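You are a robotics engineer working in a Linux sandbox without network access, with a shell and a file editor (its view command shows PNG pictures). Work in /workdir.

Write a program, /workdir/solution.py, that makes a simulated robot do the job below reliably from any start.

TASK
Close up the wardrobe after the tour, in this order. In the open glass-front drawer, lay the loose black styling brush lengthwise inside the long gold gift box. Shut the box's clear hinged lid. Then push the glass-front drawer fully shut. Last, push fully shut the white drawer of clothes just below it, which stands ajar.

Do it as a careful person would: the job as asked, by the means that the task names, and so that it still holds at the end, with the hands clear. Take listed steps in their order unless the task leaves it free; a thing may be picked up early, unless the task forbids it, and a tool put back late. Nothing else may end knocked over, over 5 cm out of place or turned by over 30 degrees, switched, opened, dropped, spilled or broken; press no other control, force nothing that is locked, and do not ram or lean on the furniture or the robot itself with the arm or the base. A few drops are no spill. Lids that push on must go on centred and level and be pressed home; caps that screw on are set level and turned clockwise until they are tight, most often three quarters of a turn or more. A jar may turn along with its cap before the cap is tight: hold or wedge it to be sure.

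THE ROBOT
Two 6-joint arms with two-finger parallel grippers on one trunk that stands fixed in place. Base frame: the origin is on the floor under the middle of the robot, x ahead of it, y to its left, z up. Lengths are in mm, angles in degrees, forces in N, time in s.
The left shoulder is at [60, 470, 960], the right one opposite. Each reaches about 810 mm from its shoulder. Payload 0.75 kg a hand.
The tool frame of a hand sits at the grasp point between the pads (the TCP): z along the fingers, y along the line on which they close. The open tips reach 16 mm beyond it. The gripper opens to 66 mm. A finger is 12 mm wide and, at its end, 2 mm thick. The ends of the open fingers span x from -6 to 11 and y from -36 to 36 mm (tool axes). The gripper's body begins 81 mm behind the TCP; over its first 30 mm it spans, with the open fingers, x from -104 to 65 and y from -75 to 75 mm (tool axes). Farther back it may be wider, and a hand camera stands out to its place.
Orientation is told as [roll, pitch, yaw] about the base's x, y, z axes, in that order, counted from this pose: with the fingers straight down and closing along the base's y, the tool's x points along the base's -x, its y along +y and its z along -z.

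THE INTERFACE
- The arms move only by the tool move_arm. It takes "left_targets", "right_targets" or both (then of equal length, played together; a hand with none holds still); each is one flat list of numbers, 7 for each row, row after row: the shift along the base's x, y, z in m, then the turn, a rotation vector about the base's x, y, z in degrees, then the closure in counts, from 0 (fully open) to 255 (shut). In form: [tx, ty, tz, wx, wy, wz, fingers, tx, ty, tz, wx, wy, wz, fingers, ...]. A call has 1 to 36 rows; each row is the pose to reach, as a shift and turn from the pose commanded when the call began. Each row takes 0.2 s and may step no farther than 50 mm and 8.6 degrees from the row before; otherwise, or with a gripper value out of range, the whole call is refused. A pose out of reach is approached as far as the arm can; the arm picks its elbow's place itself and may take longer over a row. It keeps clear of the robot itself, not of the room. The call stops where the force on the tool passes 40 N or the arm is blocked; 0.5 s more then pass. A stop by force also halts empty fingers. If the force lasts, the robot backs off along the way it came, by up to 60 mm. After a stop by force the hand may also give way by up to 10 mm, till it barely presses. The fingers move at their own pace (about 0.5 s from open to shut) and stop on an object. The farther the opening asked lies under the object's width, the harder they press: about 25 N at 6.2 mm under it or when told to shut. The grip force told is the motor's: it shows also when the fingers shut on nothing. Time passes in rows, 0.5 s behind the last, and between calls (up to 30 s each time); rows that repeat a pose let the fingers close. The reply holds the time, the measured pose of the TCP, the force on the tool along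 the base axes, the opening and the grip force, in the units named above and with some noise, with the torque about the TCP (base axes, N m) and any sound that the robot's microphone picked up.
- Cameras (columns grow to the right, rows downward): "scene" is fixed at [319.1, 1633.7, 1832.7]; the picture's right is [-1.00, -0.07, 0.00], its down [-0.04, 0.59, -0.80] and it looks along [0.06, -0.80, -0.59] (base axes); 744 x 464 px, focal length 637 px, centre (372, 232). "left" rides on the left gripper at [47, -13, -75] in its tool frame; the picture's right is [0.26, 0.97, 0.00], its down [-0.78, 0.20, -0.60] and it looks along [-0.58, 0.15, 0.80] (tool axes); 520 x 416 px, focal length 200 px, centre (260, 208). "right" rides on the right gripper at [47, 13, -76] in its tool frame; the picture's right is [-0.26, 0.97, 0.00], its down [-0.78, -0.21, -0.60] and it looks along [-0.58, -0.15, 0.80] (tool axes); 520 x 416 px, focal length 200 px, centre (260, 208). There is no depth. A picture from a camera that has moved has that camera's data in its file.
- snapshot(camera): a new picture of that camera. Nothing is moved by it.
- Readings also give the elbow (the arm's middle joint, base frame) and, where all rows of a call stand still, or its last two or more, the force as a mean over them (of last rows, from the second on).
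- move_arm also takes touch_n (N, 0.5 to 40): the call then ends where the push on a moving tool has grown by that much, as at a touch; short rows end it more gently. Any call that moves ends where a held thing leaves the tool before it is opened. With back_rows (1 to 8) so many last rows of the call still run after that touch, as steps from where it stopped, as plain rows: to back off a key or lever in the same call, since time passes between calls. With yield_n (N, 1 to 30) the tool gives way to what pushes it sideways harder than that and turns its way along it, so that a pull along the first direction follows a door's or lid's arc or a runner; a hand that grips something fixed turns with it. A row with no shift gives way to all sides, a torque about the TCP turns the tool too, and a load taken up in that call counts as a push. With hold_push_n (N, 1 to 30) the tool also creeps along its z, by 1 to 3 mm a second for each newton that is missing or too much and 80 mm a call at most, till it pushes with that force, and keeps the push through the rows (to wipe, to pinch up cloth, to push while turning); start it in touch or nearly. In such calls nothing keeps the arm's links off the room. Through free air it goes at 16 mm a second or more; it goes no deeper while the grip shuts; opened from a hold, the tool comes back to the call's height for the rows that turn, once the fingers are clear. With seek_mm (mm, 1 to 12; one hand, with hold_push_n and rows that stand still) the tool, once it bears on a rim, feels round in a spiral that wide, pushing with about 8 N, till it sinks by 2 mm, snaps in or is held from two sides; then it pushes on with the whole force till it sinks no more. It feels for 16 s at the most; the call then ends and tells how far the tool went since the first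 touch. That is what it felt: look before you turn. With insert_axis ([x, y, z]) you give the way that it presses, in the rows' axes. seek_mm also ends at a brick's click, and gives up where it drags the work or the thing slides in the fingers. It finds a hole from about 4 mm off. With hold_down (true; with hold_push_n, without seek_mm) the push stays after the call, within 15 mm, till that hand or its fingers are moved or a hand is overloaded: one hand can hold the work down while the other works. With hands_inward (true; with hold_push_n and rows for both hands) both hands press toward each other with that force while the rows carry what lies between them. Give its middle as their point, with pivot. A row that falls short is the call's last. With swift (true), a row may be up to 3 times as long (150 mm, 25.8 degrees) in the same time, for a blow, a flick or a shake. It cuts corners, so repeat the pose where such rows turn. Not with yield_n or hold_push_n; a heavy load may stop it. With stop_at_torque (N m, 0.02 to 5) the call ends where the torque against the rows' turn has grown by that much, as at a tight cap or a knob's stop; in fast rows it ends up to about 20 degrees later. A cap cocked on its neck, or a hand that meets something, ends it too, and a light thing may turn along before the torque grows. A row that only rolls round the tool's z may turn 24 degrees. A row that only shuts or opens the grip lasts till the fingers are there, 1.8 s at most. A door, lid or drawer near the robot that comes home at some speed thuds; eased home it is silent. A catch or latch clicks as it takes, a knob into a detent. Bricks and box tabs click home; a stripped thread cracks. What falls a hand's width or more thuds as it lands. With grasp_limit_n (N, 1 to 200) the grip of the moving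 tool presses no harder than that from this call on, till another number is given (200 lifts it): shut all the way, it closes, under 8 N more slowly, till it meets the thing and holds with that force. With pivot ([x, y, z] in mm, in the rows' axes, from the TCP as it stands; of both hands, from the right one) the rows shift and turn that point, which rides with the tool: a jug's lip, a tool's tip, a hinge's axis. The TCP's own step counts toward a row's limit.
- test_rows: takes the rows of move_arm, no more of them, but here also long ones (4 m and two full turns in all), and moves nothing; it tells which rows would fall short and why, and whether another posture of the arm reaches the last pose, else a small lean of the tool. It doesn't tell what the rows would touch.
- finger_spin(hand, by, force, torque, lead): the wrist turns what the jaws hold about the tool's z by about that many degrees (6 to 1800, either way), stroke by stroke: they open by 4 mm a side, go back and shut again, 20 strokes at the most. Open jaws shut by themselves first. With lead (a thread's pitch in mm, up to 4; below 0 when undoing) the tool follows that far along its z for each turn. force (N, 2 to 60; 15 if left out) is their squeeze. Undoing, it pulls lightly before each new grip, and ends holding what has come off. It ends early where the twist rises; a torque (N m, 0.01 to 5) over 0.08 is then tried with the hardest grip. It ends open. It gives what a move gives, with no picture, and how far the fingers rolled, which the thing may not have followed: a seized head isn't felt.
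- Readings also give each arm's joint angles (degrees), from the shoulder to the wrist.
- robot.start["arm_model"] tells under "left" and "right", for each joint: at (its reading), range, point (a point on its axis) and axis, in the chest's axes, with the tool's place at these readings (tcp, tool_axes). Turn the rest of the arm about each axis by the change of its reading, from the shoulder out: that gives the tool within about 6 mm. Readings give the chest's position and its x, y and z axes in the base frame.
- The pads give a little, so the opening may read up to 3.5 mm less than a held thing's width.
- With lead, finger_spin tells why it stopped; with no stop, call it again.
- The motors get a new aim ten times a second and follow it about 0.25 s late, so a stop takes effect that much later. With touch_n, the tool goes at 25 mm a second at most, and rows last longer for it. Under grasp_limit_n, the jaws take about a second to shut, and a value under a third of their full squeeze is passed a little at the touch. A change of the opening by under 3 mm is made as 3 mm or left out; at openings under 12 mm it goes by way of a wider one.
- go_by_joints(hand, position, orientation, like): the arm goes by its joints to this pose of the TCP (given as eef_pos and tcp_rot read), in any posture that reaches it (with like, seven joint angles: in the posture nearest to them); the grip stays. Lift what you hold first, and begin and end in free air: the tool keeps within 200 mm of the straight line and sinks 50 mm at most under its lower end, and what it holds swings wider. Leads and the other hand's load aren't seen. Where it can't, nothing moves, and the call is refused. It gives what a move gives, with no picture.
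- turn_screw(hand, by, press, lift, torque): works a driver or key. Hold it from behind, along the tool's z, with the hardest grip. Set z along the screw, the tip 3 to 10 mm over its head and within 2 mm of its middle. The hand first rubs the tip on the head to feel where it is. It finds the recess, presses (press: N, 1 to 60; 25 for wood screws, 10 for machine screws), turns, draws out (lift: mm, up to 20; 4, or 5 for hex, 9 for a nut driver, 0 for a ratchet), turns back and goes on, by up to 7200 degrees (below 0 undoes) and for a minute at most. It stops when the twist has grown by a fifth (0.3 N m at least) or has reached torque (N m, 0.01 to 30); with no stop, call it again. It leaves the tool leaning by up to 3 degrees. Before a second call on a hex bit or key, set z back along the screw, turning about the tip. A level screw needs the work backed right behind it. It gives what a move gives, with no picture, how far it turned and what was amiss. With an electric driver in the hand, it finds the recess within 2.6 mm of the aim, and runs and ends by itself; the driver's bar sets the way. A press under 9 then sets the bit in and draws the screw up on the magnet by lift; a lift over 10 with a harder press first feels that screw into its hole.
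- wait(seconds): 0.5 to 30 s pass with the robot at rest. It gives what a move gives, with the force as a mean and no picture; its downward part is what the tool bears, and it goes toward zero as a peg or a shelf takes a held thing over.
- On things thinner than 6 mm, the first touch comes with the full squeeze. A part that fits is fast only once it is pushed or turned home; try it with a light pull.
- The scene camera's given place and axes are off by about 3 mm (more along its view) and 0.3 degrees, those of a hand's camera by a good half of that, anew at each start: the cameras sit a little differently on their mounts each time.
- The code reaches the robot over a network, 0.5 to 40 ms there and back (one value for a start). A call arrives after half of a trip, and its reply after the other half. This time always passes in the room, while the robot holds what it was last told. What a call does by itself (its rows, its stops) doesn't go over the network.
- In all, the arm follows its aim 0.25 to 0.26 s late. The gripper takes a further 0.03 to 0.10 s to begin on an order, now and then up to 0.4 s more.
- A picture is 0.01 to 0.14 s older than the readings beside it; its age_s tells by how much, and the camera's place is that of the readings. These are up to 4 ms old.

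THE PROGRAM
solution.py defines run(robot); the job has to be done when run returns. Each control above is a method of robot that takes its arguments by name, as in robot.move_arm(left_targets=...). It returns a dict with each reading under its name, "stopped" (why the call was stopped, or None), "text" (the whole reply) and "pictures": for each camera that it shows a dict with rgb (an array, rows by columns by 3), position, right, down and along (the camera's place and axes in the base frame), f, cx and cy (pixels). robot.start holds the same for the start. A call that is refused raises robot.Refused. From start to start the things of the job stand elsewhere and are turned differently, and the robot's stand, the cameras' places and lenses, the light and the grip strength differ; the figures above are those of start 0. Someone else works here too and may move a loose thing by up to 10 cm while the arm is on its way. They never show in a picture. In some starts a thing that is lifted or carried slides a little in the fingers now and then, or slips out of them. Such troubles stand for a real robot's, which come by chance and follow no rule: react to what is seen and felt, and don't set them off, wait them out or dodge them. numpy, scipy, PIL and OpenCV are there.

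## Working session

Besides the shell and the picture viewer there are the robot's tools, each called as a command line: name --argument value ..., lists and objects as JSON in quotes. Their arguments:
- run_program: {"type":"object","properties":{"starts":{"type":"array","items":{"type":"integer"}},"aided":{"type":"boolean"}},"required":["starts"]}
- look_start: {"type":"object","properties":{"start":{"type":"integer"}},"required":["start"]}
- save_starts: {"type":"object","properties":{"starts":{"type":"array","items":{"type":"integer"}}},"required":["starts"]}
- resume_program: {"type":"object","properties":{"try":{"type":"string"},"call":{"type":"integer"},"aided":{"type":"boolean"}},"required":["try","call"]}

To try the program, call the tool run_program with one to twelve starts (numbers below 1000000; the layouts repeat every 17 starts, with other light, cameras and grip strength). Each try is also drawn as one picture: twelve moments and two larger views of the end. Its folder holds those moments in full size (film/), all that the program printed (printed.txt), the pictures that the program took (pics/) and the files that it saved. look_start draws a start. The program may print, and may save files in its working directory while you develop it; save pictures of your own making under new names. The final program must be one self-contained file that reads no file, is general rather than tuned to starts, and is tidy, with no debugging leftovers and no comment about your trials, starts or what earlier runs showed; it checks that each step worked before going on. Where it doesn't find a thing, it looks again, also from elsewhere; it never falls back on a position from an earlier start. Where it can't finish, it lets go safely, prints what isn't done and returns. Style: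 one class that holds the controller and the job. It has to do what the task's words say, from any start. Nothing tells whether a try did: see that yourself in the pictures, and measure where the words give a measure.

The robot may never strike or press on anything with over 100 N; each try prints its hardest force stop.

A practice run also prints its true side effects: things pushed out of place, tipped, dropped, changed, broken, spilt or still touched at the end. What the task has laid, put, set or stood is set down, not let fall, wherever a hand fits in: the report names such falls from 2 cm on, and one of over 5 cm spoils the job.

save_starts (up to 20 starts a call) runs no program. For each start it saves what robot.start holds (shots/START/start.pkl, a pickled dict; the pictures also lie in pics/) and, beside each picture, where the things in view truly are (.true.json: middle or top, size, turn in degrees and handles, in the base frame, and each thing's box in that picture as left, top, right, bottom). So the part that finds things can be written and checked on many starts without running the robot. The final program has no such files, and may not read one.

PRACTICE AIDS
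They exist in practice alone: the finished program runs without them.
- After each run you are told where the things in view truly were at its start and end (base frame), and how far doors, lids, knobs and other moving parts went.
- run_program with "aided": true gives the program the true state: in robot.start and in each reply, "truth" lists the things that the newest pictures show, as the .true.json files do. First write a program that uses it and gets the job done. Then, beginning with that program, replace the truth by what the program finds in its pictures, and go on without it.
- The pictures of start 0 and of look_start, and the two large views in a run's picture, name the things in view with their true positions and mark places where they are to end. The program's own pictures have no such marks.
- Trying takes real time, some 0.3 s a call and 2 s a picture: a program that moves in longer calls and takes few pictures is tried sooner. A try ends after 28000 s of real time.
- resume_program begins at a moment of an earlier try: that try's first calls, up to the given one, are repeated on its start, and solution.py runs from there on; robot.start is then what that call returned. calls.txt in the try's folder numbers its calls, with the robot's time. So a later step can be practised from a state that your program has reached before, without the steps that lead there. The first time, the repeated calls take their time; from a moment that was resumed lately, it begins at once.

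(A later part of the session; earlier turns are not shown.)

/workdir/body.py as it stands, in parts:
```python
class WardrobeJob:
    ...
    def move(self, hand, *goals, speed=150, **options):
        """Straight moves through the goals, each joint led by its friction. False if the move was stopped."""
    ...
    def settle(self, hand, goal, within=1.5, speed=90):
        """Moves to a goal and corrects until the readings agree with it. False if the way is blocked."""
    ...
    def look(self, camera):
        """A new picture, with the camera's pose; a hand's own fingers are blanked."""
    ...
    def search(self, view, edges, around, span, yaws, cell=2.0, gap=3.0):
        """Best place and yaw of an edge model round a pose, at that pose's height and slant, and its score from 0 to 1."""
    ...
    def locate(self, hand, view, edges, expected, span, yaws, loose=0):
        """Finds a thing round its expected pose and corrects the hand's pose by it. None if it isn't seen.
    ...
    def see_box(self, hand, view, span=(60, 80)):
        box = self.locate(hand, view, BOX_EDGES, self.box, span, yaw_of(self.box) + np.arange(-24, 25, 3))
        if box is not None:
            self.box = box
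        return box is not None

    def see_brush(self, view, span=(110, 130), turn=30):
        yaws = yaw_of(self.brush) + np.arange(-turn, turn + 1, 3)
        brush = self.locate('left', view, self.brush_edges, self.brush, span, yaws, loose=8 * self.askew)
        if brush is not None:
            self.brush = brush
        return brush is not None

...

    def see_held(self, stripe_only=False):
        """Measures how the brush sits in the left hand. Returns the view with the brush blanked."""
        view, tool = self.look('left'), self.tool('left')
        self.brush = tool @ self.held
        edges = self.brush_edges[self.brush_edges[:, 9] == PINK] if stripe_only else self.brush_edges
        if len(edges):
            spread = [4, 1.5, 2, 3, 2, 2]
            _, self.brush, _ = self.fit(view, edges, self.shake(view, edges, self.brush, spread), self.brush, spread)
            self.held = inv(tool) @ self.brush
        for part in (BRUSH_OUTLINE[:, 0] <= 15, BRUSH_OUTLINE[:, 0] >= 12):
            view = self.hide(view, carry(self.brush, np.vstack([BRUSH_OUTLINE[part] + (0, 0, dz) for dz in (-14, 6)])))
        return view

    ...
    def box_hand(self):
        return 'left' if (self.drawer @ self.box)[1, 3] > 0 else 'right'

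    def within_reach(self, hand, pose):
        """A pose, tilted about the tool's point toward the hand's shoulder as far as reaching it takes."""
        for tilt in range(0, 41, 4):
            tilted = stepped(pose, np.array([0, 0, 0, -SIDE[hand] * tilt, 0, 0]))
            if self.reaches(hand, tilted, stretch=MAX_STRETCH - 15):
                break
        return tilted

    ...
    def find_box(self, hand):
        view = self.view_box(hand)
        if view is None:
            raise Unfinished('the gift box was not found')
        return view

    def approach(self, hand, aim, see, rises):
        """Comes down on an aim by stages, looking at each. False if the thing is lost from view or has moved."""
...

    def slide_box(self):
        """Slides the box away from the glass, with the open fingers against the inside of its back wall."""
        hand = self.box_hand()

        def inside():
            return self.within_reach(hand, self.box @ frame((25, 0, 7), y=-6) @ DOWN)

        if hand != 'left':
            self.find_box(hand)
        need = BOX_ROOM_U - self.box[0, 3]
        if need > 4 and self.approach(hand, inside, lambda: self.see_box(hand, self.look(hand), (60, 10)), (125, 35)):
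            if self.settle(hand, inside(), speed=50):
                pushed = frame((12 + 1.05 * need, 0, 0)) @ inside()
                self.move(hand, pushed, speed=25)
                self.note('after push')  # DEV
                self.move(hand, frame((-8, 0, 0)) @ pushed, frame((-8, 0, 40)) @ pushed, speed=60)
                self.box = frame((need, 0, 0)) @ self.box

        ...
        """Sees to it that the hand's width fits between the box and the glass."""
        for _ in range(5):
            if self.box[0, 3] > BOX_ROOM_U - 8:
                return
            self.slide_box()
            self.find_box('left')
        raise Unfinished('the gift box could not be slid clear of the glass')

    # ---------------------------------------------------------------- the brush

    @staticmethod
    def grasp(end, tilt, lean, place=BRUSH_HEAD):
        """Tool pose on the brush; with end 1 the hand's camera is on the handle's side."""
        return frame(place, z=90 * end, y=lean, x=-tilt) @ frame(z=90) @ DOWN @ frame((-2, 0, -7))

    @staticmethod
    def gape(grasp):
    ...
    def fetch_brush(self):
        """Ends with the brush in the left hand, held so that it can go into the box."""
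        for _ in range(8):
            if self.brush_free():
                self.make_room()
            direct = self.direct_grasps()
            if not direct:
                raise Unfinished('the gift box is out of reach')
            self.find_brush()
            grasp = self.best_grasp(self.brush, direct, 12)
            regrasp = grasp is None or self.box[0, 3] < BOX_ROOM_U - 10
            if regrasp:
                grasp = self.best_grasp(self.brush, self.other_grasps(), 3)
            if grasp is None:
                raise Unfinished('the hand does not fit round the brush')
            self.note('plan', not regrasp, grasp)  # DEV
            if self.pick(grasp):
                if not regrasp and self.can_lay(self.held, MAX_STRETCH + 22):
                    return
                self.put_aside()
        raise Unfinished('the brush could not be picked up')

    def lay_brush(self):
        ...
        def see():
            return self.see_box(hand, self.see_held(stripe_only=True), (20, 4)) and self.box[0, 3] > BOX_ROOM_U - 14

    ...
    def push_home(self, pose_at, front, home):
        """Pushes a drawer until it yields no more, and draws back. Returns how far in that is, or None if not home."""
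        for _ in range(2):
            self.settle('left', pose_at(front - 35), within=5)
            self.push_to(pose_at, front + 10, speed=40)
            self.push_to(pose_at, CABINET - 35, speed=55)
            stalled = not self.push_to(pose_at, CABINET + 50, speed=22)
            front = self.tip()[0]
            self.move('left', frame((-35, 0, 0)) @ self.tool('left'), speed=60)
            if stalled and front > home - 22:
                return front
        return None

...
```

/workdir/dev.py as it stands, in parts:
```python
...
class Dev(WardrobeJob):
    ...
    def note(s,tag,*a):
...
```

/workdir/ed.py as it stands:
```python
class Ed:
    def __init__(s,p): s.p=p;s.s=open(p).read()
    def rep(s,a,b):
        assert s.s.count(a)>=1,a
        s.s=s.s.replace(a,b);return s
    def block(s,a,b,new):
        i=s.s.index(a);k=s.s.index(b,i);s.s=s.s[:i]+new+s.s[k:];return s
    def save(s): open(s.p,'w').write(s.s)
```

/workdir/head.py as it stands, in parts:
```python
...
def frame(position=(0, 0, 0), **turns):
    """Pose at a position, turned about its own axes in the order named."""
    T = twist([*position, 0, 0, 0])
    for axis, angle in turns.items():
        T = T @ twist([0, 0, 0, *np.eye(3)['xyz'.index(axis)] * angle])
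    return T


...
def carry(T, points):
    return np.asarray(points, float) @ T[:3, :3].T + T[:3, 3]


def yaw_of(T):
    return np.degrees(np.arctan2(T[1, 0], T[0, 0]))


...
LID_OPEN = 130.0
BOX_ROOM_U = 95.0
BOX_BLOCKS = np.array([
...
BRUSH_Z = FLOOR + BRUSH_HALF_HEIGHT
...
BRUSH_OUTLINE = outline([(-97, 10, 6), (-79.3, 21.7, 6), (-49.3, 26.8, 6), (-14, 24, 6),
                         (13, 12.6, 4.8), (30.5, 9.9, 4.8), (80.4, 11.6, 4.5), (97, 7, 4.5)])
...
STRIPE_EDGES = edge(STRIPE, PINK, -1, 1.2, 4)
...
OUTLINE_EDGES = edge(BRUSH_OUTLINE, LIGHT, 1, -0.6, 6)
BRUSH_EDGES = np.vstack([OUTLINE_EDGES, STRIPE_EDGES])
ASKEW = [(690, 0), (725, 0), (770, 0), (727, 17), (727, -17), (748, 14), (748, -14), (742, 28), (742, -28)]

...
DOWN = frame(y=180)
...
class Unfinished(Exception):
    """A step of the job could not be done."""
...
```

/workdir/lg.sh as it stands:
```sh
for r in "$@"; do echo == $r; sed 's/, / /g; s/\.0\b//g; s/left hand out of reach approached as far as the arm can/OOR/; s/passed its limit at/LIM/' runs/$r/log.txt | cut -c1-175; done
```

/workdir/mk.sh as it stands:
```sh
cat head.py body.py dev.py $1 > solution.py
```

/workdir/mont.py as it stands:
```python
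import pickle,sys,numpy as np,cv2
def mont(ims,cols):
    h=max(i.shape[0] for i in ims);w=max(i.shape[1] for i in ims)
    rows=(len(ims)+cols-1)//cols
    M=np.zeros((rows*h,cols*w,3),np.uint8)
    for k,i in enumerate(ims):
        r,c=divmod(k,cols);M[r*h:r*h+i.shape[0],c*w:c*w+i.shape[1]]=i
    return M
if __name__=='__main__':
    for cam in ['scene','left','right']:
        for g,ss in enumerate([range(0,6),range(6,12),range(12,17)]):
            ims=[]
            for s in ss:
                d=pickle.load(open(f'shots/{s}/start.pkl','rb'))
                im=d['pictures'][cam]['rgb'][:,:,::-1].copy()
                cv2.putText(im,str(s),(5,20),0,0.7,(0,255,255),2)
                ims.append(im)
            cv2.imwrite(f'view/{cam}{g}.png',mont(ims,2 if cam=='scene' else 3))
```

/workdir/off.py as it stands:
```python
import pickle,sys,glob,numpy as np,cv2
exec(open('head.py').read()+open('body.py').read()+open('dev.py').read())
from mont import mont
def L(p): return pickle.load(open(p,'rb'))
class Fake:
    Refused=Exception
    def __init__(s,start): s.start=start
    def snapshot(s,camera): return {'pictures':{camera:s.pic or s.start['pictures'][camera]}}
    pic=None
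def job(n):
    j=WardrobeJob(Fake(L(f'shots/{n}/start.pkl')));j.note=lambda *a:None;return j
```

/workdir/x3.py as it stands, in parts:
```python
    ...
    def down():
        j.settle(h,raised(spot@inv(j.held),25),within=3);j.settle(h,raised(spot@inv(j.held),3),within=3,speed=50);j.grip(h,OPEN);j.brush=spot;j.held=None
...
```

View /workdir/start0/pics/000_scene.png

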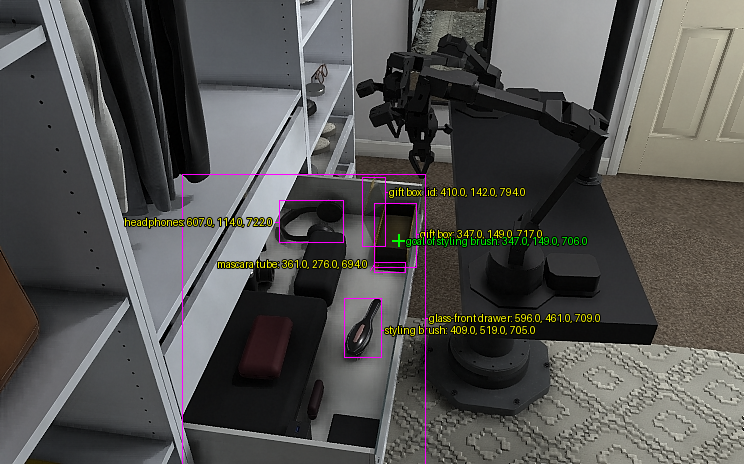

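```bash
cd /workdir && cat ev8.py && sh lg.sh 013_start32 | tail -30
```

```text
from hz import *
def seq(run,ns,show=None):
    j=None;out=[]
    for k,n in enumerate(ns):
        keep=j and (j.brush,dict(j.offset),j.askew,j.brush_edges)
        j,d=load('runs/%s/p%03d.pkl'%(run,n));j.note=lambda *a:None
        if keep:
            j.brush,off,j.askew,j.brush_edges=keep
            if j.offset['left'].any(): j.offset=off
        v=j.look('left')
        if k==0:
            ok=j.spot_brush(v,j.tool('left')[1,3])
        else: ok=j.see_brush(v)
        b=j.brush;g=v['dbg'][3]
        out.append('%s %4.0f %4.0f %3.0f y%3.0f p%3.0f sh%.2f'%('A' if j.askew else 'f',*(carry(b,BRUSH_HEAD)-carry(d['brush'],BRUSH_HEAD))[:2],b[2,3]-d['brush'][2,3],yaw_of(inv(d['brush'])@b),-np.degrees(np.arcsin(b[2,0])),g.sum()/v['dbg'][2].sum()) if ok else 'FAIL')
        if show is not None: show.append(overlay(d,[v['dbg']]))
    print(run[-7:],ns[0],'t%d'%d['T']['styling brush']['tilt'],' | '.join(out),j.offset['left'].round())
if __name__=='__main__':
    ims=[]
    for r,ns in (('022_start25',(14,15,16,17)),('022_start25',(18,19,20)),('022_start25',(24,25,26,27)),('022_start25',(28,29,30,31)),('022_start17',(13,14,15,16)),('022_start17',(20,21,22,23)),('022_start17',(27,28,29,30)),('022_start27',(31,32,33,34)),('013_start32',(14,15,16)),('013_start32',(17,))): seq(r,ns,ims)
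    pickle.dump(ims,open('ims.pk','wb'))
== 013_start32
  2 l box z870 sc 0.88 gl 0.073 sh 0.93 [60.5 -330.9 1] true [62.8 -333.3 -0.2] off [-8.1 -1.8 -2.1 0.2 -0.5 -2.1] ends 15
  3 r box z884 sc 0.62 gl 0.050 sh 0.85 [62.6 -334.4 1] true [62.8 -333.3 -0.2] off [-4.6 -0.4 3.8 -0.3 1.2 -0.8] ends 10
  4 r box z876 sc 0.70 gl 0.002 sh 0.90 [62.7 -334.2 1] true [62.8 -333.3 -0.2] off [-5.7 -1.3 1 -0.4 1.5 -0.8] ends 11
  5 r box z789 sc 0.42 gl 0.000 sh 0.97 [62.8 -333.8 1.1] true [62.8 -333.3 -0.2] off [-6.1 -3.6 0.6 -0.6 1.3 -1] ends 13
  > after push 30.4 [132.8 -331.9 752.7] F [-15.2 -18.1 4.9] w 66 q [52 -5 55] box [95.8 -334.4 0.8] t0 lid 130 brush [81.7 58.6 -92.2 705] t0
  6 l box z875 sc 0.83 gl 0.055 sh 0.94 [93.6 -331.6 2.2] true [95.8 -334.4 0.8] off [-5.8 0.2 -2.8 0.7 -0 -1.6] ends 16
  7 l brush z894 sc 0.78 gl 0.049 sh 0.81 [80.1 56.1 -90.4] true [81.7 58.6 -92.2] off [-5.6 3.2 -5.3 1.5 0.6 -2.1] 
PLAN direct True end 1 tilt 25 lean 9 room 14
  8 l brush z842 sc 0.71 gl 0.039 sh 0.97 [79.5 59.2 -91.9] true [81.7 58.6 -92.2] off [-7.9 4.2 -5.2 2 0.7 -3.9] 
  9 l brush z761 sc 0.82 gl 0.000 sh 0.99 [80 60.1 -91.7] true [81.7 58.6 -92.2] off [-11.9 -0 -5.1 1.7 1.1 -4.6] 
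 10 l brush z717 sc 0.75 gl 0.000 sh 0.95 [80.8 60.7 -91.8] true [81.7 58.6 -92.2] off [-13.3 -1.6 -4.7 1.9 0.3 -5] 
  > before grip 50.8 [82 83.5 715.9] F [-10 -0.3 6.3] w 66 q [31 59 34] box [95.8 -334.4 0.8] t0 lid 130 brush [81.7 58.6 -92.2 705] t0
  > lifted 53.5 [82.5 84.3 784.6] F [6.9 0.1 -10.6] w 50.4 q [17 45 42] box [95.8 -334.4 0.8] t0 lid 130 brush [82.1 62.6 -92.2 771] t4
 11 held sh 0.89 w 50.4 [0.1 -0.7 0.7 3.9 -1.7 0]
  !! 56.4 left [344.8 210.6 810.1] [-0.8 1.4 -1.2] row 5 (left hand): the held thing left the tool; th []
  !! 57.4 left [341.8 211.1 809.2] [-1.1 0.9 -0.1] row 1 (left hand): the held thing left the tool; th []
 12 held sh 0.00 w 0 False
 13 l box z870 sc 0.80 gl 0.047 sh 0.96 [94.2 -330.8 1.5] true [95.8 -334.4 0.8] off [-6.5 0.7 -2.6 0.6 -0.3 -2.3] ends 17
SEATED sh 0.18 [[25 118 -22] [13 -80 -18]]
 14 l brush z899 sc 0.45 gl 0.048 sh 0.63 [59.4 -107.1 -87.3] true [53.3 -97.5 -89.2] off [-4.6 1.5 -2.7 0.7 0.1 -1.5] 
PLAN direct False end 1 tilt 15 lean 20 room 8
 15 l brush z849 sc 0.41 gl 0.068 sh 0.57 [57.1 -105.3 -86.8] true [53.3 -97.5 -89.2] off [0.1 -0.5 1.5 0 -0.1 -0.9] 
 16 l brush z761 sc 0.34 gl 0.000 sh 0.33 False true [53.3 -97.5 -89.2] off [0.1 -0.5 1.5 0 -0.1 -0.9] 
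 17 l brush z890 sc 0.45 gl 0.051 sh 0.56 [54.2 -107.6 -86.7] true [53.3 -97.5 -89.2] off [-1.4 -0.7 1.6 -0.3 0.1 -0.6] 
```

```bash
cd /workdir && cat hz.py && sh mk.sh && time python ev8.py && cat si.py
```

```text
from off import *
import time
np.set_printoptions(precision=1,suppress=True,linewidth=200)
_J={}
def load(p):
    d=L(p);n=int(p.split('start')[1].split('/')[0])
    if n%17 not in _J: _J[n%17]=job(n%17)
    j=_J[n%17];j.reading=d['reading'];j.robot.pic=d['pic']
    for k,v in d['state'].items(): setattr(j,k,dict(v) if isinstance(v,dict) else v)
    if np.shape(j.offset['left'])==(4,4):
        j.offset={h:(step_between(inv(j.drawer)@j.read_pose(h),inv(j.drawer)@j.read_pose(h)@o) if d['state']['located'][h] else np.zeros(6)) for h,o in j.offset.items()}
    T=d['T'];b=T['gift box'];r=T.get('styling brush')
    d['box']=inv(d['TD'])@frame([*b['centre'][:2],RIM],z=b['yaw']%180-90);d['brush']=r and inv(d['TD'])@frame(r['centre'],z=r['yaw'])
    d['name']=p.split('/')[1].replace('_start','_')+'_'+p[-7:-4]
    return j,d
def files(pat,caller):
    for p in sorted(glob.glob('runs/%s/p*.pkl'%pat)):
        d=L(p)
        if d['caller'] in caller and d['cam']!='scene': yield p
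def overlay(d,dbgs,text=''):
    im=np.ascontiguousarray(d['pic']['rgb'][:,:,::-1]);im=((im/255.)**0.7*255).astype(np.uint8)
    for c in dbgs:
        for p,s,g in zip(c[0],c[2],c[3]):
            if np.abs(p).max()<3000: cv2.circle(im,tuple(p.astype(int).tolist()),1,(0,255,0) if g else (0,0,255) if s else (255,128,0),-1)
    cv2.putText(im,d['name']+' '+text,(3,14),0,.45,(0,255,255),1);return im
start25 14 t19 A   -1   12  -0 y -3 p-15 sh0.86 | A   -1   12   1 y -4 p-17 sh1.00 | A   -2   10  -3 y -4 p-18 sh1.00 | A   -4    8  -6 y -4 p-15 sh0.97 [10. 11. -3.  3. -1.  5.]
start25 18 t19 A   -2   10  -3 y -3 p-15 sh0.83 | A   -7   10  -2 y -4 p-16 sh1.00 | A  -18    3  -1 y -6 p-18 sh1.00 [-1.  1.  3.  0.  1.  2.]
start25 24 t19 A   -3   12  -3 y -3 p-16 sh0.84 | A   -7   12  -1 y -5 p-16 sh1.00 | A  -17    4   0 y -6 p-19 sh1.00 | A  -18    3  -0 y -5 p-19 sh1.00 [2. 4. 1. 1. 0. 2.]
start25 28 t19 A    1   12   3 y -4 p-16 sh0.83 | A    1   12   3 y -4 p-19 sh1.00 | A   -8    4   2 y -5 p-21 sh1.00 | A  -10    3  -1 y -5 p-18 sh1.00 [ 7.  6. -1.  1. -0.  3.]
start17 13 t20 A   -7   11  -4 y  0 p-17 sh0.82 | A   -9    9   1 y -0 p-19 sh1.00 | A   -8    9   3 y -0 p-24 sh1.00 | A   -7    8   3 y -0 p-24 sh1.00 [-5.  7. -6.  2.  0. -2.]
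start17 20 t23 A   -7    9  -7 y  0 p-22 sh0.74 | A   -9    9  -2 y  1 p-22 sh1.00 | A   -8    9   2 y  1 p-26 sh1.00 | A   -8    9   3 y  1 p-27 sh1.00 [-4.  7. -6.  2.  1. -0.]
start17 27 t1 f   -5    7  -1 y  4 p -0 sh0.74 | f   -3    9  -1 y  1 p -0 sh0.84 | f   -3    9  -1 y  1 p -0 sh0.87 | f   -3    8  -1 y  1 p -0 sh0.86 [-5.  0. -2. -0.  1.  0.]
start27 31 t3 f   -2   10   1 y -2 p -0 sh0.91 | f   -2    9   1 y -4 p -0 sh0.92 | f    1    1   1 y -4 p -0 sh0.85 | f    1    0   1 y -4 p -0 sh0.70 [ 0. 13. -3.  5. -2. -0.]
start32 14 t174 A   15   -5  18 y  1 p  7 sh0.94 | A    9   -5  10 y  3 p -3 sh0.91 | FAIL [ 3.  2.  5.  0. -1. -1.]
start32 17 t174 A    1  -12   4 y  3 p -0 sh0.74 [-1. -1.  2. -1. -0. -0.]
import pickle,sys,cv2
from mont import mont
ims=pickle.load(open('ims.pk','rb'));a=sys.argv[1:];sc=float(a.pop(0));cols=int(a.pop(0))
sel=[ims[int(i)] for i in a] if a else ims
cv2.imwrite('v.png',cv2.resize(mont(sel,cols),None,fx=sc,fy=sc,interpolation=cv2.INTER_AREA if sc<1 else cv2.INTER_CUBIC))
real	0m29.356s
user	0m29.224s
sys	0m0.228s
```

```bash
cd /workdir && python si.py 1.3 2 31 32 33 34 && python - <<'E'
from hz import *
d=L('runs/013_start32/p016.pkl');print(d['T']['styling brush'])
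d=L('runs/013_start32/p007.pkl');print(d['T']['styling brush'])
E
```

```text
{'name': 'styling brush', 'centre': [310.0, 182.0, 702.0], 'size': [198.0, 58.0, 38.0], 'yaw': -84.0, 'tilt': 174, 'foot_top_z': [676.0, 728.0]}
{'name': 'styling brush', 'centre': [324.0, 340.0, 705.0], 'size': [198.0, 58.0, 38.0], 'yaw': -87.0, 'tilt': 0, 'foot_top_z': [686.0, 724.0]}
```

View /workdir/v.png

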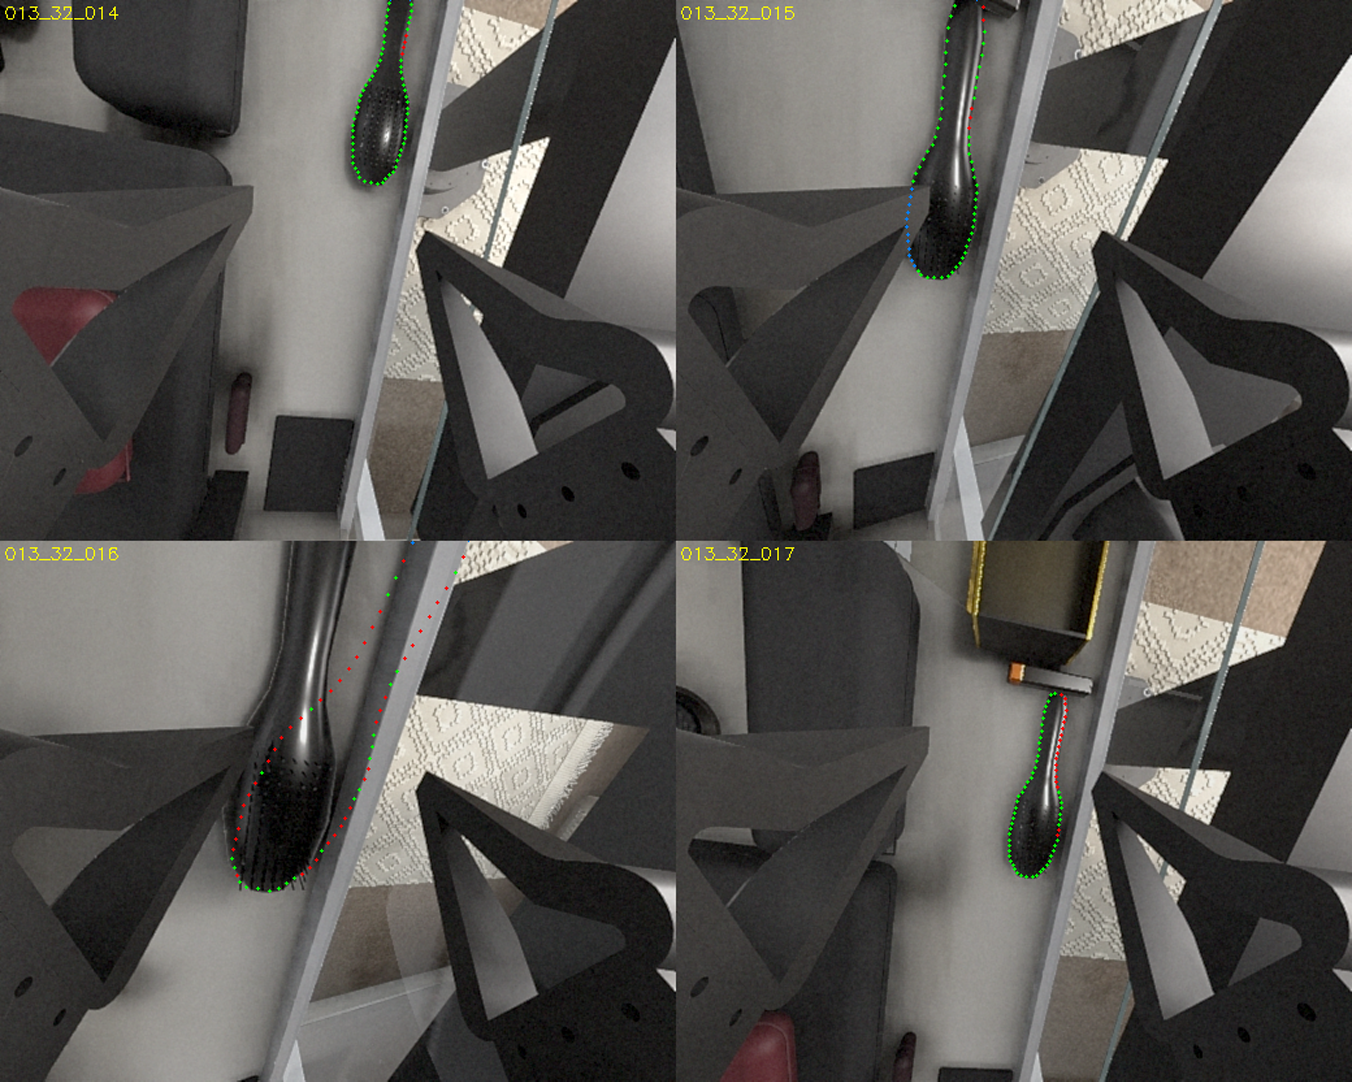

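```bash
cd /workdir && cp body.py body_v4a.py && cp head.py head_v4a.py && python - <<'E'
from ed import Ed
e=Ed('body.py')
e.block("    def see_brush(self, view","    def see_held(",'''    def see_brush(self, view, wide=True):
        span, turn = ((110, 130), 30) if wide and self.brush_edges is not OUTLINE_EDGES else ((14, 14), 6)
        yaws = yaw_of(self.brush) + np.arange(-turn, turn + 1, 3)
        brush = self.locate('left', view, self.brush_edges, self.brush, span, yaws, loose=8 * self.askew)
        if brush is not None:
            self.brush = brush
        return brush is not None

    def spot_brush(self, view, v):
        """Looks for the brush round v: flat on the floor, or else askew or with its stripe down."""
        def lie(z, pitch):
            return self.search(view, BRUSH_EDGES, frame((110, v, z), y=pitch), (100, 170), range(0, 360, 5))

        def clear_of_box():
            return carry(self.brush, BRUSH_OUTLINE)[:, 1].min() > self.box[1, 3] + 95

        self.brush, score = lie(BRUSH_Z, 0)
        score += 0.08 if clear_of_box() else -0.15
        self.askew = False
        if score < 0.75:
            other, other_score = max((lie(*way) for way in ASKEW), key=lambda found: found[1])
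            self.note('lie', score, other_score)  # DEV
            if other_score > score:
                self.brush, self.askew = other, True
        striped = self.search(view, STRIPE_EDGES, self.brush, (12, 12), [yaw_of(self.brush)])[1] > 0.25
        if not striped and clear_of_box():
            self.brush, self.askew = lie(*ON_ITS_BACK)[0], False
        self.brush_edges = BRUSH_EDGES if striped else OUTLINE_EDGES
        seen = self.see_brush(view, wide=False)
        if striped and self.askew:
            self.brush_edges = STRIPE_EDGES
        return seen

''')
e.save()
h=Ed('head.py');h.rep("ASKEW = [(690, 0), ","ON_ITS_BACK = (691, 5)\nASKEW = [ON_ITS_BACK, ").save()
E
sh mk.sh && python ev8.py; cat x3.py x2.py | head -60
```

```text
start25 14 t19 A   -1   12  -0 y -3 p-15 sh0.86 | A   -1   12   1 y -4 p-17 sh1.00 | A   -2   10  -3 y -4 p-18 sh1.00 | A   -4    8  -6 y -4 p-15 sh0.97 [10. 11. -3.  3. -1.  5.]
start25 18 t19 A   -2   10  -3 y -3 p-15 sh0.83 | A   -7   10  -2 y -4 p-16 sh1.00 | A  -18    3  -1 y -6 p-18 sh1.00 [-1.  1.  3.  0.  1.  2.]
start25 24 t19 A   -3   12  -3 y -3 p-16 sh0.84 | A   -7   12  -1 y -5 p-16 sh1.00 | A  -17    4   0 y -6 p-19 sh1.00 | A  -18    3  -0 y -5 p-19 sh1.00 [2. 4. 1. 1. 0. 2.]
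start25 28 t19 A    1   12   3 y -4 p-16 sh0.83 | A    1   12   3 y -4 p-19 sh1.00 | A   -8    4   2 y -5 p-21 sh1.00 | A  -10    3  -1 y -5 p-18 sh1.00 [ 7.  6. -1.  1. -0.  3.]
start17 13 t20 A   -7   11  -4 y  0 p-17 sh0.82 | A   -9    9   1 y -0 p-19 sh1.00 | A   -8    9   3 y -0 p-24 sh1.00 | A   -7    8   3 y -0 p-24 sh1.00 [-5.  7. -6.  2.  0. -2.]
start17 20 t23 A   -7    9  -7 y  0 p-22 sh0.74 | A   -9    9  -2 y  1 p-22 sh1.00 | A   -8    9   2 y  1 p-26 sh1.00 | A   -8    9   3 y  1 p-27 sh1.00 [-4.  7. -6.  2.  1. -0.]
start17 27 t1 f   -5    7  -1 y  4 p -0 sh0.74 | f   -3    9  -1 y  1 p -0 sh0.84 | f   -3    9  -1 y  1 p -0 sh0.87 | f   -3    8  -1 y  1 p -0 sh0.86 [-5.  0. -2. -0.  1.  0.]
start27 31 t3 f   -2   10   1 y -2 p -0 sh0.91 | f   -2    9   1 y -4 p -0 sh0.92 | f    1    1   1 y -4 p -0 sh0.85 | f    1    0   1 y -4 p -0 sh0.70 [ 0. 13. -3.  5. -2. -0.]
start32 14 t174 f   14   -6 -10 y  3 p  5 sh0.94 | f    8   -3 -10 y  4 p  5 sh0.81 | f    9   -2 -10 y  4 p  5 sh0.60 [ 1. -1. -6.  1. -1.  1.]
start32 17 t174 f   -3   -5 -11 y  1 p  5 sh0.73 [-4.  2. -1. -0. -0. -1.]

def run(robot):
    j=Dev(robot);h='left'
    j.find_drawer();j.box[0,3]=95;j.find_brush()
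    def G(x,z,end,tilt,lean,deep=7): return frame((x,0,z), z=90 * end, y=lean, x=-tilt) @ frame(z=90) @ DOWN @ frame((-2, 0, -deep))
    def pick(g):
        j.travel(h, at_height(j.brush @ g, 850), within=15,height=800)
        if not j.approach(h, lambda: j.brush @ g,lambda: j.see_brush(h), (100, 35, 0)): return False
        j.held = inv(j.tool(h)) @ j.brush
        j.w0=j.grip(h,0);j.move(h, raised(j.tool(h), 25), speed=100);return True
    g=j.best_grasp(j.brush,[c for c in j.other_grasps() if (j.brush@c[1])[1,0]<0],8)
    for _ in range(3):
        if pick(g): break
        j.find_brush()
    end=1 if yaw_of(j.brush)<0 else -1
    spot=frame((102,50,BRUSH_Z),z=-90*end)
    def down():
        j.settle(h,raised(spot@inv(j.held),25),within=3);j.settle(h,raised(spot@inv(j.held),3),within=3,speed=50);j.grip(h,OPEN);j.brush=spot;j.held=None
    down()
    for x,deep in ((-19,7),(-34,7),(-34,1),(-19,1)):
      n=0
      while n<70:
        try: j.find_brush()
        except Unfinished: print('lost');return
        if not pick(G(x,6,end,25,0,deep)): print('no pick');n+=20;continue
        ws=[j.w0,j.reading['left_width']];T=raised(spot@inv(j.held),22);h0=j.held
        for i in range(min(14,70-n)):
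            j.move(h,frame((0,-130*(i%2),0))@T,speed=180);ws.append(j.reading['left_width']);n+=1
            if ws[-1]<10: break
        r=j.see_held(h);t=j.T['styling brush']
        print(x,deep,'n',len(ws)-2,'slides',int((np.abs(np.diff(ws))>0.05).sum()),ws[0],ws[-1],*((np.round(six(inv(h0)@j.held)).astype(int),) if r is not None else (xyy(j.true()[1]),t['tilt'])))
        if ws[-1]>10: down()
        else: j.grip(h,OPEN)

def run(robot):
    j=Dev(robot)
    def p():
        j.look('left');r=j.reading;print(r['time'],r['left_eef_pos'],r['left_width'],r['left_gripper_force'],j.T['styling brush']['centre'],j.T['styling brush']['tilt'],j.T['gift box']['centre'])
    j.opening['left']=58.3;j.send('left',[np.zeros(6)]);p()
    j.opening['left']=66;j.send('left',[np.zeros(6)]);p()
    for k in range(5):
        j.move('left',raised(j.tool('left'),3),speed=30);p()
```

resume_program --try "013_start32" --call 44 --aided true

```text
start 32: the program ran to its end; ended at 155 s after 86 calls; force stops 4, the hardest at 71 N; side effects: none; picture: runs/023_start32/film.png
truly, at the start (base frame, mm): styling brush middle [324.0, 340.0, 705.0], turned -87.0 degrees; gift box middle [341.0, -52.0, 717.0], turned -85.0 degrees; gift box lid middle [405.0, -48.0, 794.0], turned to 110.0 degrees (shut 0.0, open 130.0); glass-front drawer middle [529.0, 300.0, 709.0], slid to 360.0 (shut 0.0, open 420.0); sweater drawer middle [760.0, 322.0, 523.0], slid to 90.0 (shut 0.0, open 420.0); mascara tube middle [332.0, 75.0, 694.0], turned -84.0 degrees; rolled socks middle [677.0, 364.0, 905.0], turned -84.0 degrees; headphones middle [604.0, -39.0, 722.0], turned -85.0 degrees; battery case middle [499.0, 162.0, 728.0], turned -84.0 degrees; rolled belt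 middle [703.0, 186.0, 899.0], turned -85.0 degrees; microphone case middle [512.0, 510.0, 781.0], turned -81.0 degrees; camera middle [660.0, 212.0, 730.0], turned -75.0 degrees
truly, at the end (base frame, mm): styling brush middle [718.0, -15.0, 725.0], turned -88.0 degrees; gift box middle [713.0, -15.0, 717.0], turned -87.0 degrees; gift box lid middle [712.0, -16.0, 749.0], turned to -0.0 degrees (shut 0.0, open 130.0); glass-front drawer middle [887.0, 334.0, 709.0], slid to -0.0 (shut 0.0, open 420.0); sweater drawer middle [849.0, 330.0, 523.0], slid to 0.0 (shut 0.0, open 420.0); rolled socks middle [677.0, 364.0, 905.0], turned -84.0 degrees; filter wallet middle [637.0, 685.0, 689.0], turned -85.0 degrees; memory card case middle [739.0, 601.0, 708.0], turned -85.0 degrees; rolled belt middle [703.0, 186.0, 899.0], turned -85.0 degrees; power bank middle [731.0, 738.0, 728.0], turned -85.0 degrees; microphone case middle [870.0, 543.0, 781.0], turned -81.0 degrees; sock drawer middle [849.0, 330.0, 912.0], slid to 0.0 (shut 0.0, open 420.0)
truly, parts that move: gift box lid turns from 0 (shut) to 130 (open) degrees: 110 at the start, -0 to 130 on the way, -0 at the end; glass-front drawer slides from 0 (shut) to 420 (open) mm: 360 at the start, -0 to 360.1 on the way, -0 at the end; sweater drawer slides from 0 (shut) to 420 (open) mm: 90 at the start, -0 to 90 on the way, 0 at the end; sock drawer slides from 0 (shut) to 420 (open) mm: 0 at the start, 0 to 0 on the way, 0 at the end; loungewear drawer slides from 0 (shut) to 420 (open) mm: 0 at the start, 0 to 0 on the way, 0 at the end
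PLAN direct True end 1.0 x -26 tilt 25 lean 9 room 15
```

```bash
cd /workdir && sh lg.sh 023_start32
```

```text
== 023_start32
  2 l box z871 sc 0.88 gl 0.049 sh 0.94 [95.3 -331 1.2] true [95.8 -334.4 0.8] off [-5.8 -1.2 -2.9 0.4 -1 -2.4] ends 16
  3 l brush z895 sc 0.73 gl 0.051 sh 0.79 [89.9 -99.5 -83.9] true [88.8 -93.7 -86.2] off [-2.5 0.2 -2.9 -0.1 -0.4 -1.6] 
PLAN direct True end 1 x -26 tilt 25 lean 9 room 15
  4 l brush z842 sc 0.72 gl 0.048 sh 0.87 [86.7 -96 -84.9] true [88.8 -93.7 -86.2] off [-6.7 -0.3 -4 0.6 0.2 -2.5] 
  5 l brush z761 sc 0.74 gl 0.000 sh 0.96 [87.6 -95 -84.9] true [88.8 -93.7 -86.2] off [-11.9 -4.6 -4.2 0.4 0.6 -3.2] 
  6 l brush z716 sc 0.71 gl 0.000 sh 0.93 [88.5 -94.3 -85.1] true [88.8 -93.7 -86.2] off [-13.7 -6 -4 1.1 -0.5 -3.7] 
  > before grip 70.2 [87.4 -68.7 716.5] F [-10.4 3.9 7.3] w 66 q [35 66 27] box [95.8 -334.4 0.8] t0 lid 130 brush [88.8 -93.7 -86.2 705] t0
  > lifted 72.4 [87.4 -68.2 736.2] F [9.6 -5.6 -13.3] w 51.7 q [31 61 29] box [95.8 -334.4 0.8] t0 lid 130 brush [87.9 -92.6 -86.2 724] t0
  7 held sh 0.97 w 51.7 [-0.4 -0.3 1.9 -0.6 -2 0.5]
  8 held sh 0.92 w 51.7 [1 0.7 0.2 1.1 0.1 0]
  9 held sh 0.94 w 51.2 [-0.3 -0.5 -0.1 0.3 -0.2 0]
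  9 l box z791 sc 0.25 gl 0.000 sh 0.62 [95.6 -334 1.3] true [95.8 -334.4 0.8] off [-8.9 0.3 -3.5 1 -0.3 -2.8] ends 0
 10 held sh 0.94 w 51.2 [-0 -0.5 0.1 0.7 -0.1 -0.6]
 10 l box z771 sc 0.28 gl 0.000 sh 0.87 [95.7 -333.5 1.2] true [95.8 -334.4 0.8] off [-10.1 -3 -3.7 0.5 -0 -2.9] ends 3
 11 held sh 0.97 w 51.2 [-0.2 -0.1 -0.6 0.1 -0.2 0.4]
 11 l box z746 sc 0.29 gl 0.000 sh 0.76 [95.9 -333.2 1.2] true [95.8 -334.4 0.8] off [-11.1 -4.2 -3.2 0.4 0.2 -2.9] ends 5
  > lay 82.8 [95 -308.7 747.8] F [-11.8 13.7 0.3] w 51.2 q [50 14 33] box [95.8 -334.4 0.8] t0 lid 130 brush [95.6 -336.3 -89.2 735] t16
  > released 84.2 [95.1 -308.7 747.9] F [-8 11.5 0.6] w 58.2 q [50 14 33] box [95.8 -334.4 0.8] t0 lid 130 brush [100.8 -334.8 -90.2 725] t0
 12 l box z876 sc 0.90 gl 0.051 sh 0.97 [93.2 -330.9 2.1] true [95.8 -334.4 0.8] off [-5.9 -0.1 -2.6 0.7 -0.1 -1.5] ends 18
SEATED sh 0.59 [[7 98 -13] [3 -100 -17]]
 13 r box z884 sc 0.65 gl 0.042 sh 0.84 [94.2 -333.5 1.8] true [95.8 -334.4 0.8] off [-3.9 1.2 3.4 -0.3 1.5 -0.7] ends 10
  > arc 104.8 [69.6 -336.2 776.2] F [4.1 3.4 5.5] w 0 q [49 10 69] box [76 -331.5 -2.2] t0 lid 2.6 brush [81 -332 -93.2 725] t0
  !! 106.8 right [346.9 -58.3 765.1] [1.9 -0.5 13.8]  ['heard: click']
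  > pressed 8 106.8 [68.9 -336.7 768.5] F [1.9 -0.5 13.8] w 0 q [49 10 68] box [76 -331.5 -2.2] t0 lid -0 brush [81 -332 -93.2 725] t0
GLASS [-12.2 -51.4 4] 0.062 tip [-25 -47 863] now 360.1
  > push 118.3 [-9.1 -48.9 829.1] F [-20.3 14.4 10.4] w 0 q [7 -14 39] glass 360 low 90
  > push 122.6 [214.2 -49.4 829] F [-29.1 12 13.5] w 0 q [27 -7 48] glass 137.2 low 90
GLASS [211.9 -51.6 5] 0.053 tip [193 -47 867] now 137.2
  > push 132.5 [205.5 214.1 808.4] F [-12.4 -2.9 -9.1] w 0 q [29 1 -66] glass 137.2 low 90
  > push 135.1 [307.1 213.8 803.4] F [-28.1 -3.3 13.5] w 0 q [33 -1 -49] glass 36.1 low 90
  !! 137.8 left [568.1 511.3 798.2] [-17.9 2 10.5] row 11 (left hand):  LIM 71 N (the  ['heard: thud']
  > push 137.8 [342.8 210.2 798.2] F [-17.9 2 10.5] w 0 q [36 -1 -42] glass -0 low 90
  !! 139 left [568.1 510.5 796.2] [-3.7 -1.6 0.8] row 4 (left hand):  LIM 42 N (the r []
  > push 139 [342.7 209.4 796.2] F [-3.7 -1.6 0.8] w 0 q [36 0 -42] glass -0 low 90
  > push 145.7 [260.7 211.6 606.5] F [-10.2 -1.3 -4.5] w 0 q [67 0 -59] glass -0 low 82.4
  > push 147.2 [311.3 212.6 606.5] F [-11.2 -0.6 -4.9] w 0 q [67 0 -50] glass -0 low 31.4
  !! 149.9 left [567.9 514.1 602.4] [5.5 -0.2 -3.3] row 11 (left hand):  LIM 40 N (the  ['heard: thud']
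  > push 149.9 [342.8 213 602.4] F [5.5 -0.2 -3.3] w 0 q [68 0 -43] glass -0 low -0
  !! 151.4 left [568.1 513.2 593.4] [2.3 -1 -0.9] row 5 (left hand):  LIM 40 N (the r []
  > push 151.4 [342.9 212.1 593.4] F [2.3 -1 -0.9] w 0 q [68 0 -40] glass -0 low -0
```

```bash
cd /workdir && cat t4.py && python t4.py 2>&1 | tail -30; python - <<'E'
from hz import *
d=L('runs/023_start32/p002.pkl')
for k,t in d['T'].items(): print(k,carry(inv(d['TD']),t['centre']).round(),t.get('size'),t.get('yaw'))
E
```

```text
from off import *
for n in range(17):
    j=job(n);j.survey('scene');r=[]
    for u in (95,110,125,140,155):
        j.box[0,3]=u;dg=j.direct_grasps();r.append('%d/%.0f'%(len(dg)//7,min([j.clearance(j.laying_pose(inv(g)),OPEN,OBSTACLES) for c,g in dg[3::7]] or [0])))
    print(n,r)
0 ['9/12', '9/23', '9/8', '9/-4', '9/-14']
1 ['6/12', '5/23', '4/8', '3/-4', '3/-14']
2 ['1/12', '1/23', '1/8', '0/0', '0/0']
3 ['3/12', '3/23', '2/8', '2/-4', '1/-14']
4 ['9/12', '9/23', '9/8', '9/-4', '8/-14']
5 ['7/12', '5/23', '4/8', '3/-4', '3/-14']
6 ['3/12', '3/23', '2/8', '1/-4', '1/-14']
7 ['7/12', '7/23', '6/8', '5/-4', '4/-14']
8 ['7/12', '7/23', '5/8', '4/-4', '3/-14']
9 ['9/12', '9/23', '9/8', '8/-4', '8/-14']
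10 ['7/12', '7/23', '6/8', '4/-4', '3/-14']
11 ['2/12', '2/23', '1/8', '1/-4', '1/-14']
12 ['3/12', '3/23', '2/8', '2/-4', '1/-14']
13 ['8/12', '9/23', '9/8', '9/-4', '9/-14']
14 ['3/12', '2/23', '2/8', '1/-4', '1/-14']
15 ['9/12', '8/23', '8/8', '7/-4', '7/-14']
16 ['7/12', '6/23', '5/8', '4/-4', '3/-14']
styling brush [ 89. -94. 705.] [198.0, 58.0, 38.0] -81.0
gift box [  96. -334.  717.] [218.0, 94.0, 62.0] -84.0
gift box lid [ 174. -334.  786.] None None
glass-front drawer [282.   0. 709.] None None
sweater drawer [514.   1. 523.] None None
mascara tube [  65. -206.  694.] [17.0, 85.0, 17.0] -84.0
battery case [ 240. -135.  728.] [240.0, 100.0, 85.0] -84.0
camera [ 405. -100.  730.] [128.0, 78.0, 88.0] -75.0
microphone case [284. 211. 781.] [170.0, 90.0, 40.0] -81.0
headphones [ 326. -344.  722.] [165.0, 183.0, 73.0] -85.0
memory card case [159. 279. 708.] [85.0, 19.0, 44.0] -85.0
rolled belt [ 445. -129.  899.] [124.0, 86.0, 38.0] -85.0
rolled socks [435.  50. 905.] [84.0, 67.0, 49.0] -84.0
ring light case [354. 215. 723.] [420.0, 330.0, 75.0] -85.0
```

```bash
cd /workdir && python - <<'E'
from ed import Ed
e=Ed('body.py')
e.block("    def slide_box(self):","    # ---------------------------------------------------------------- the brush",'''    def box_shift(self):
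        """How far the box has to go for the hand's width to fit both between it and the glass and behind it."""
        return np.clip(self.box[0, 3], *BOX_ROOM) - self.box[0, 3]

    def slide_box(self):
        """Slides the box away from the glass or toward it, with the open fingers against the inside of its wall."""
        hand = self.box_hand()
        if hand != 'left':
            self.find_box(hand)
        need = self.box_shift()
        way = np.sign(need)

        def inside():
            return self.within_reach(hand, self.box @ frame((25 * way, 0, 7), y=-6 * way) @ DOWN)

        def see():
            return self.see_box(hand, self.look(hand), (60, 10)) and abs(self.box_shift() - need) < 10

        if abs(need) > 4 and self.approach(hand, inside, see, (125, 35)) and self.settle(hand, inside(), speed=50):
            pushed = frame((12 * way + 1.05 * need, 0, 0)) @ inside()
            self.move(hand, pushed, speed=25)
            self.note('after push')  # DEV
            self.move(hand, *(frame((-8 * way, 0, rise)) @ pushed for rise in (0, 40)), speed=60)
            self.box = frame((need, 0, 0)) @ self.box

    def make_room(self):
        for _ in range(5):
            if abs(self.box_shift()) < 8:
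                return
            self.slide_box()
            self.find_box('left')
        raise Unfinished('the gift box could not be slid to where the hand fits into it')

''')
e.rep("self.box[0, 3] < BOX_ROOM_U - 10","abs(self.box_shift()) > 10")
e.rep("self.box[0, 3] > BOX_ROOM_U - 14","abs(self.box_shift()) < 14")
e.rep("CABINET + 50, speed=22)","CABINET + 50, speed=13)")
e.save()
h=Ed('head.py');h.rep("BOX_ROOM_U = 95.0","BOX_ROOM = (95.0, 110.0)").save()
E
grep -n BOX_ROOM_U *.py | grep -v _v | grep -v solution; sh mk.sh; python -c "import solution"
```

```text
(no output)
```

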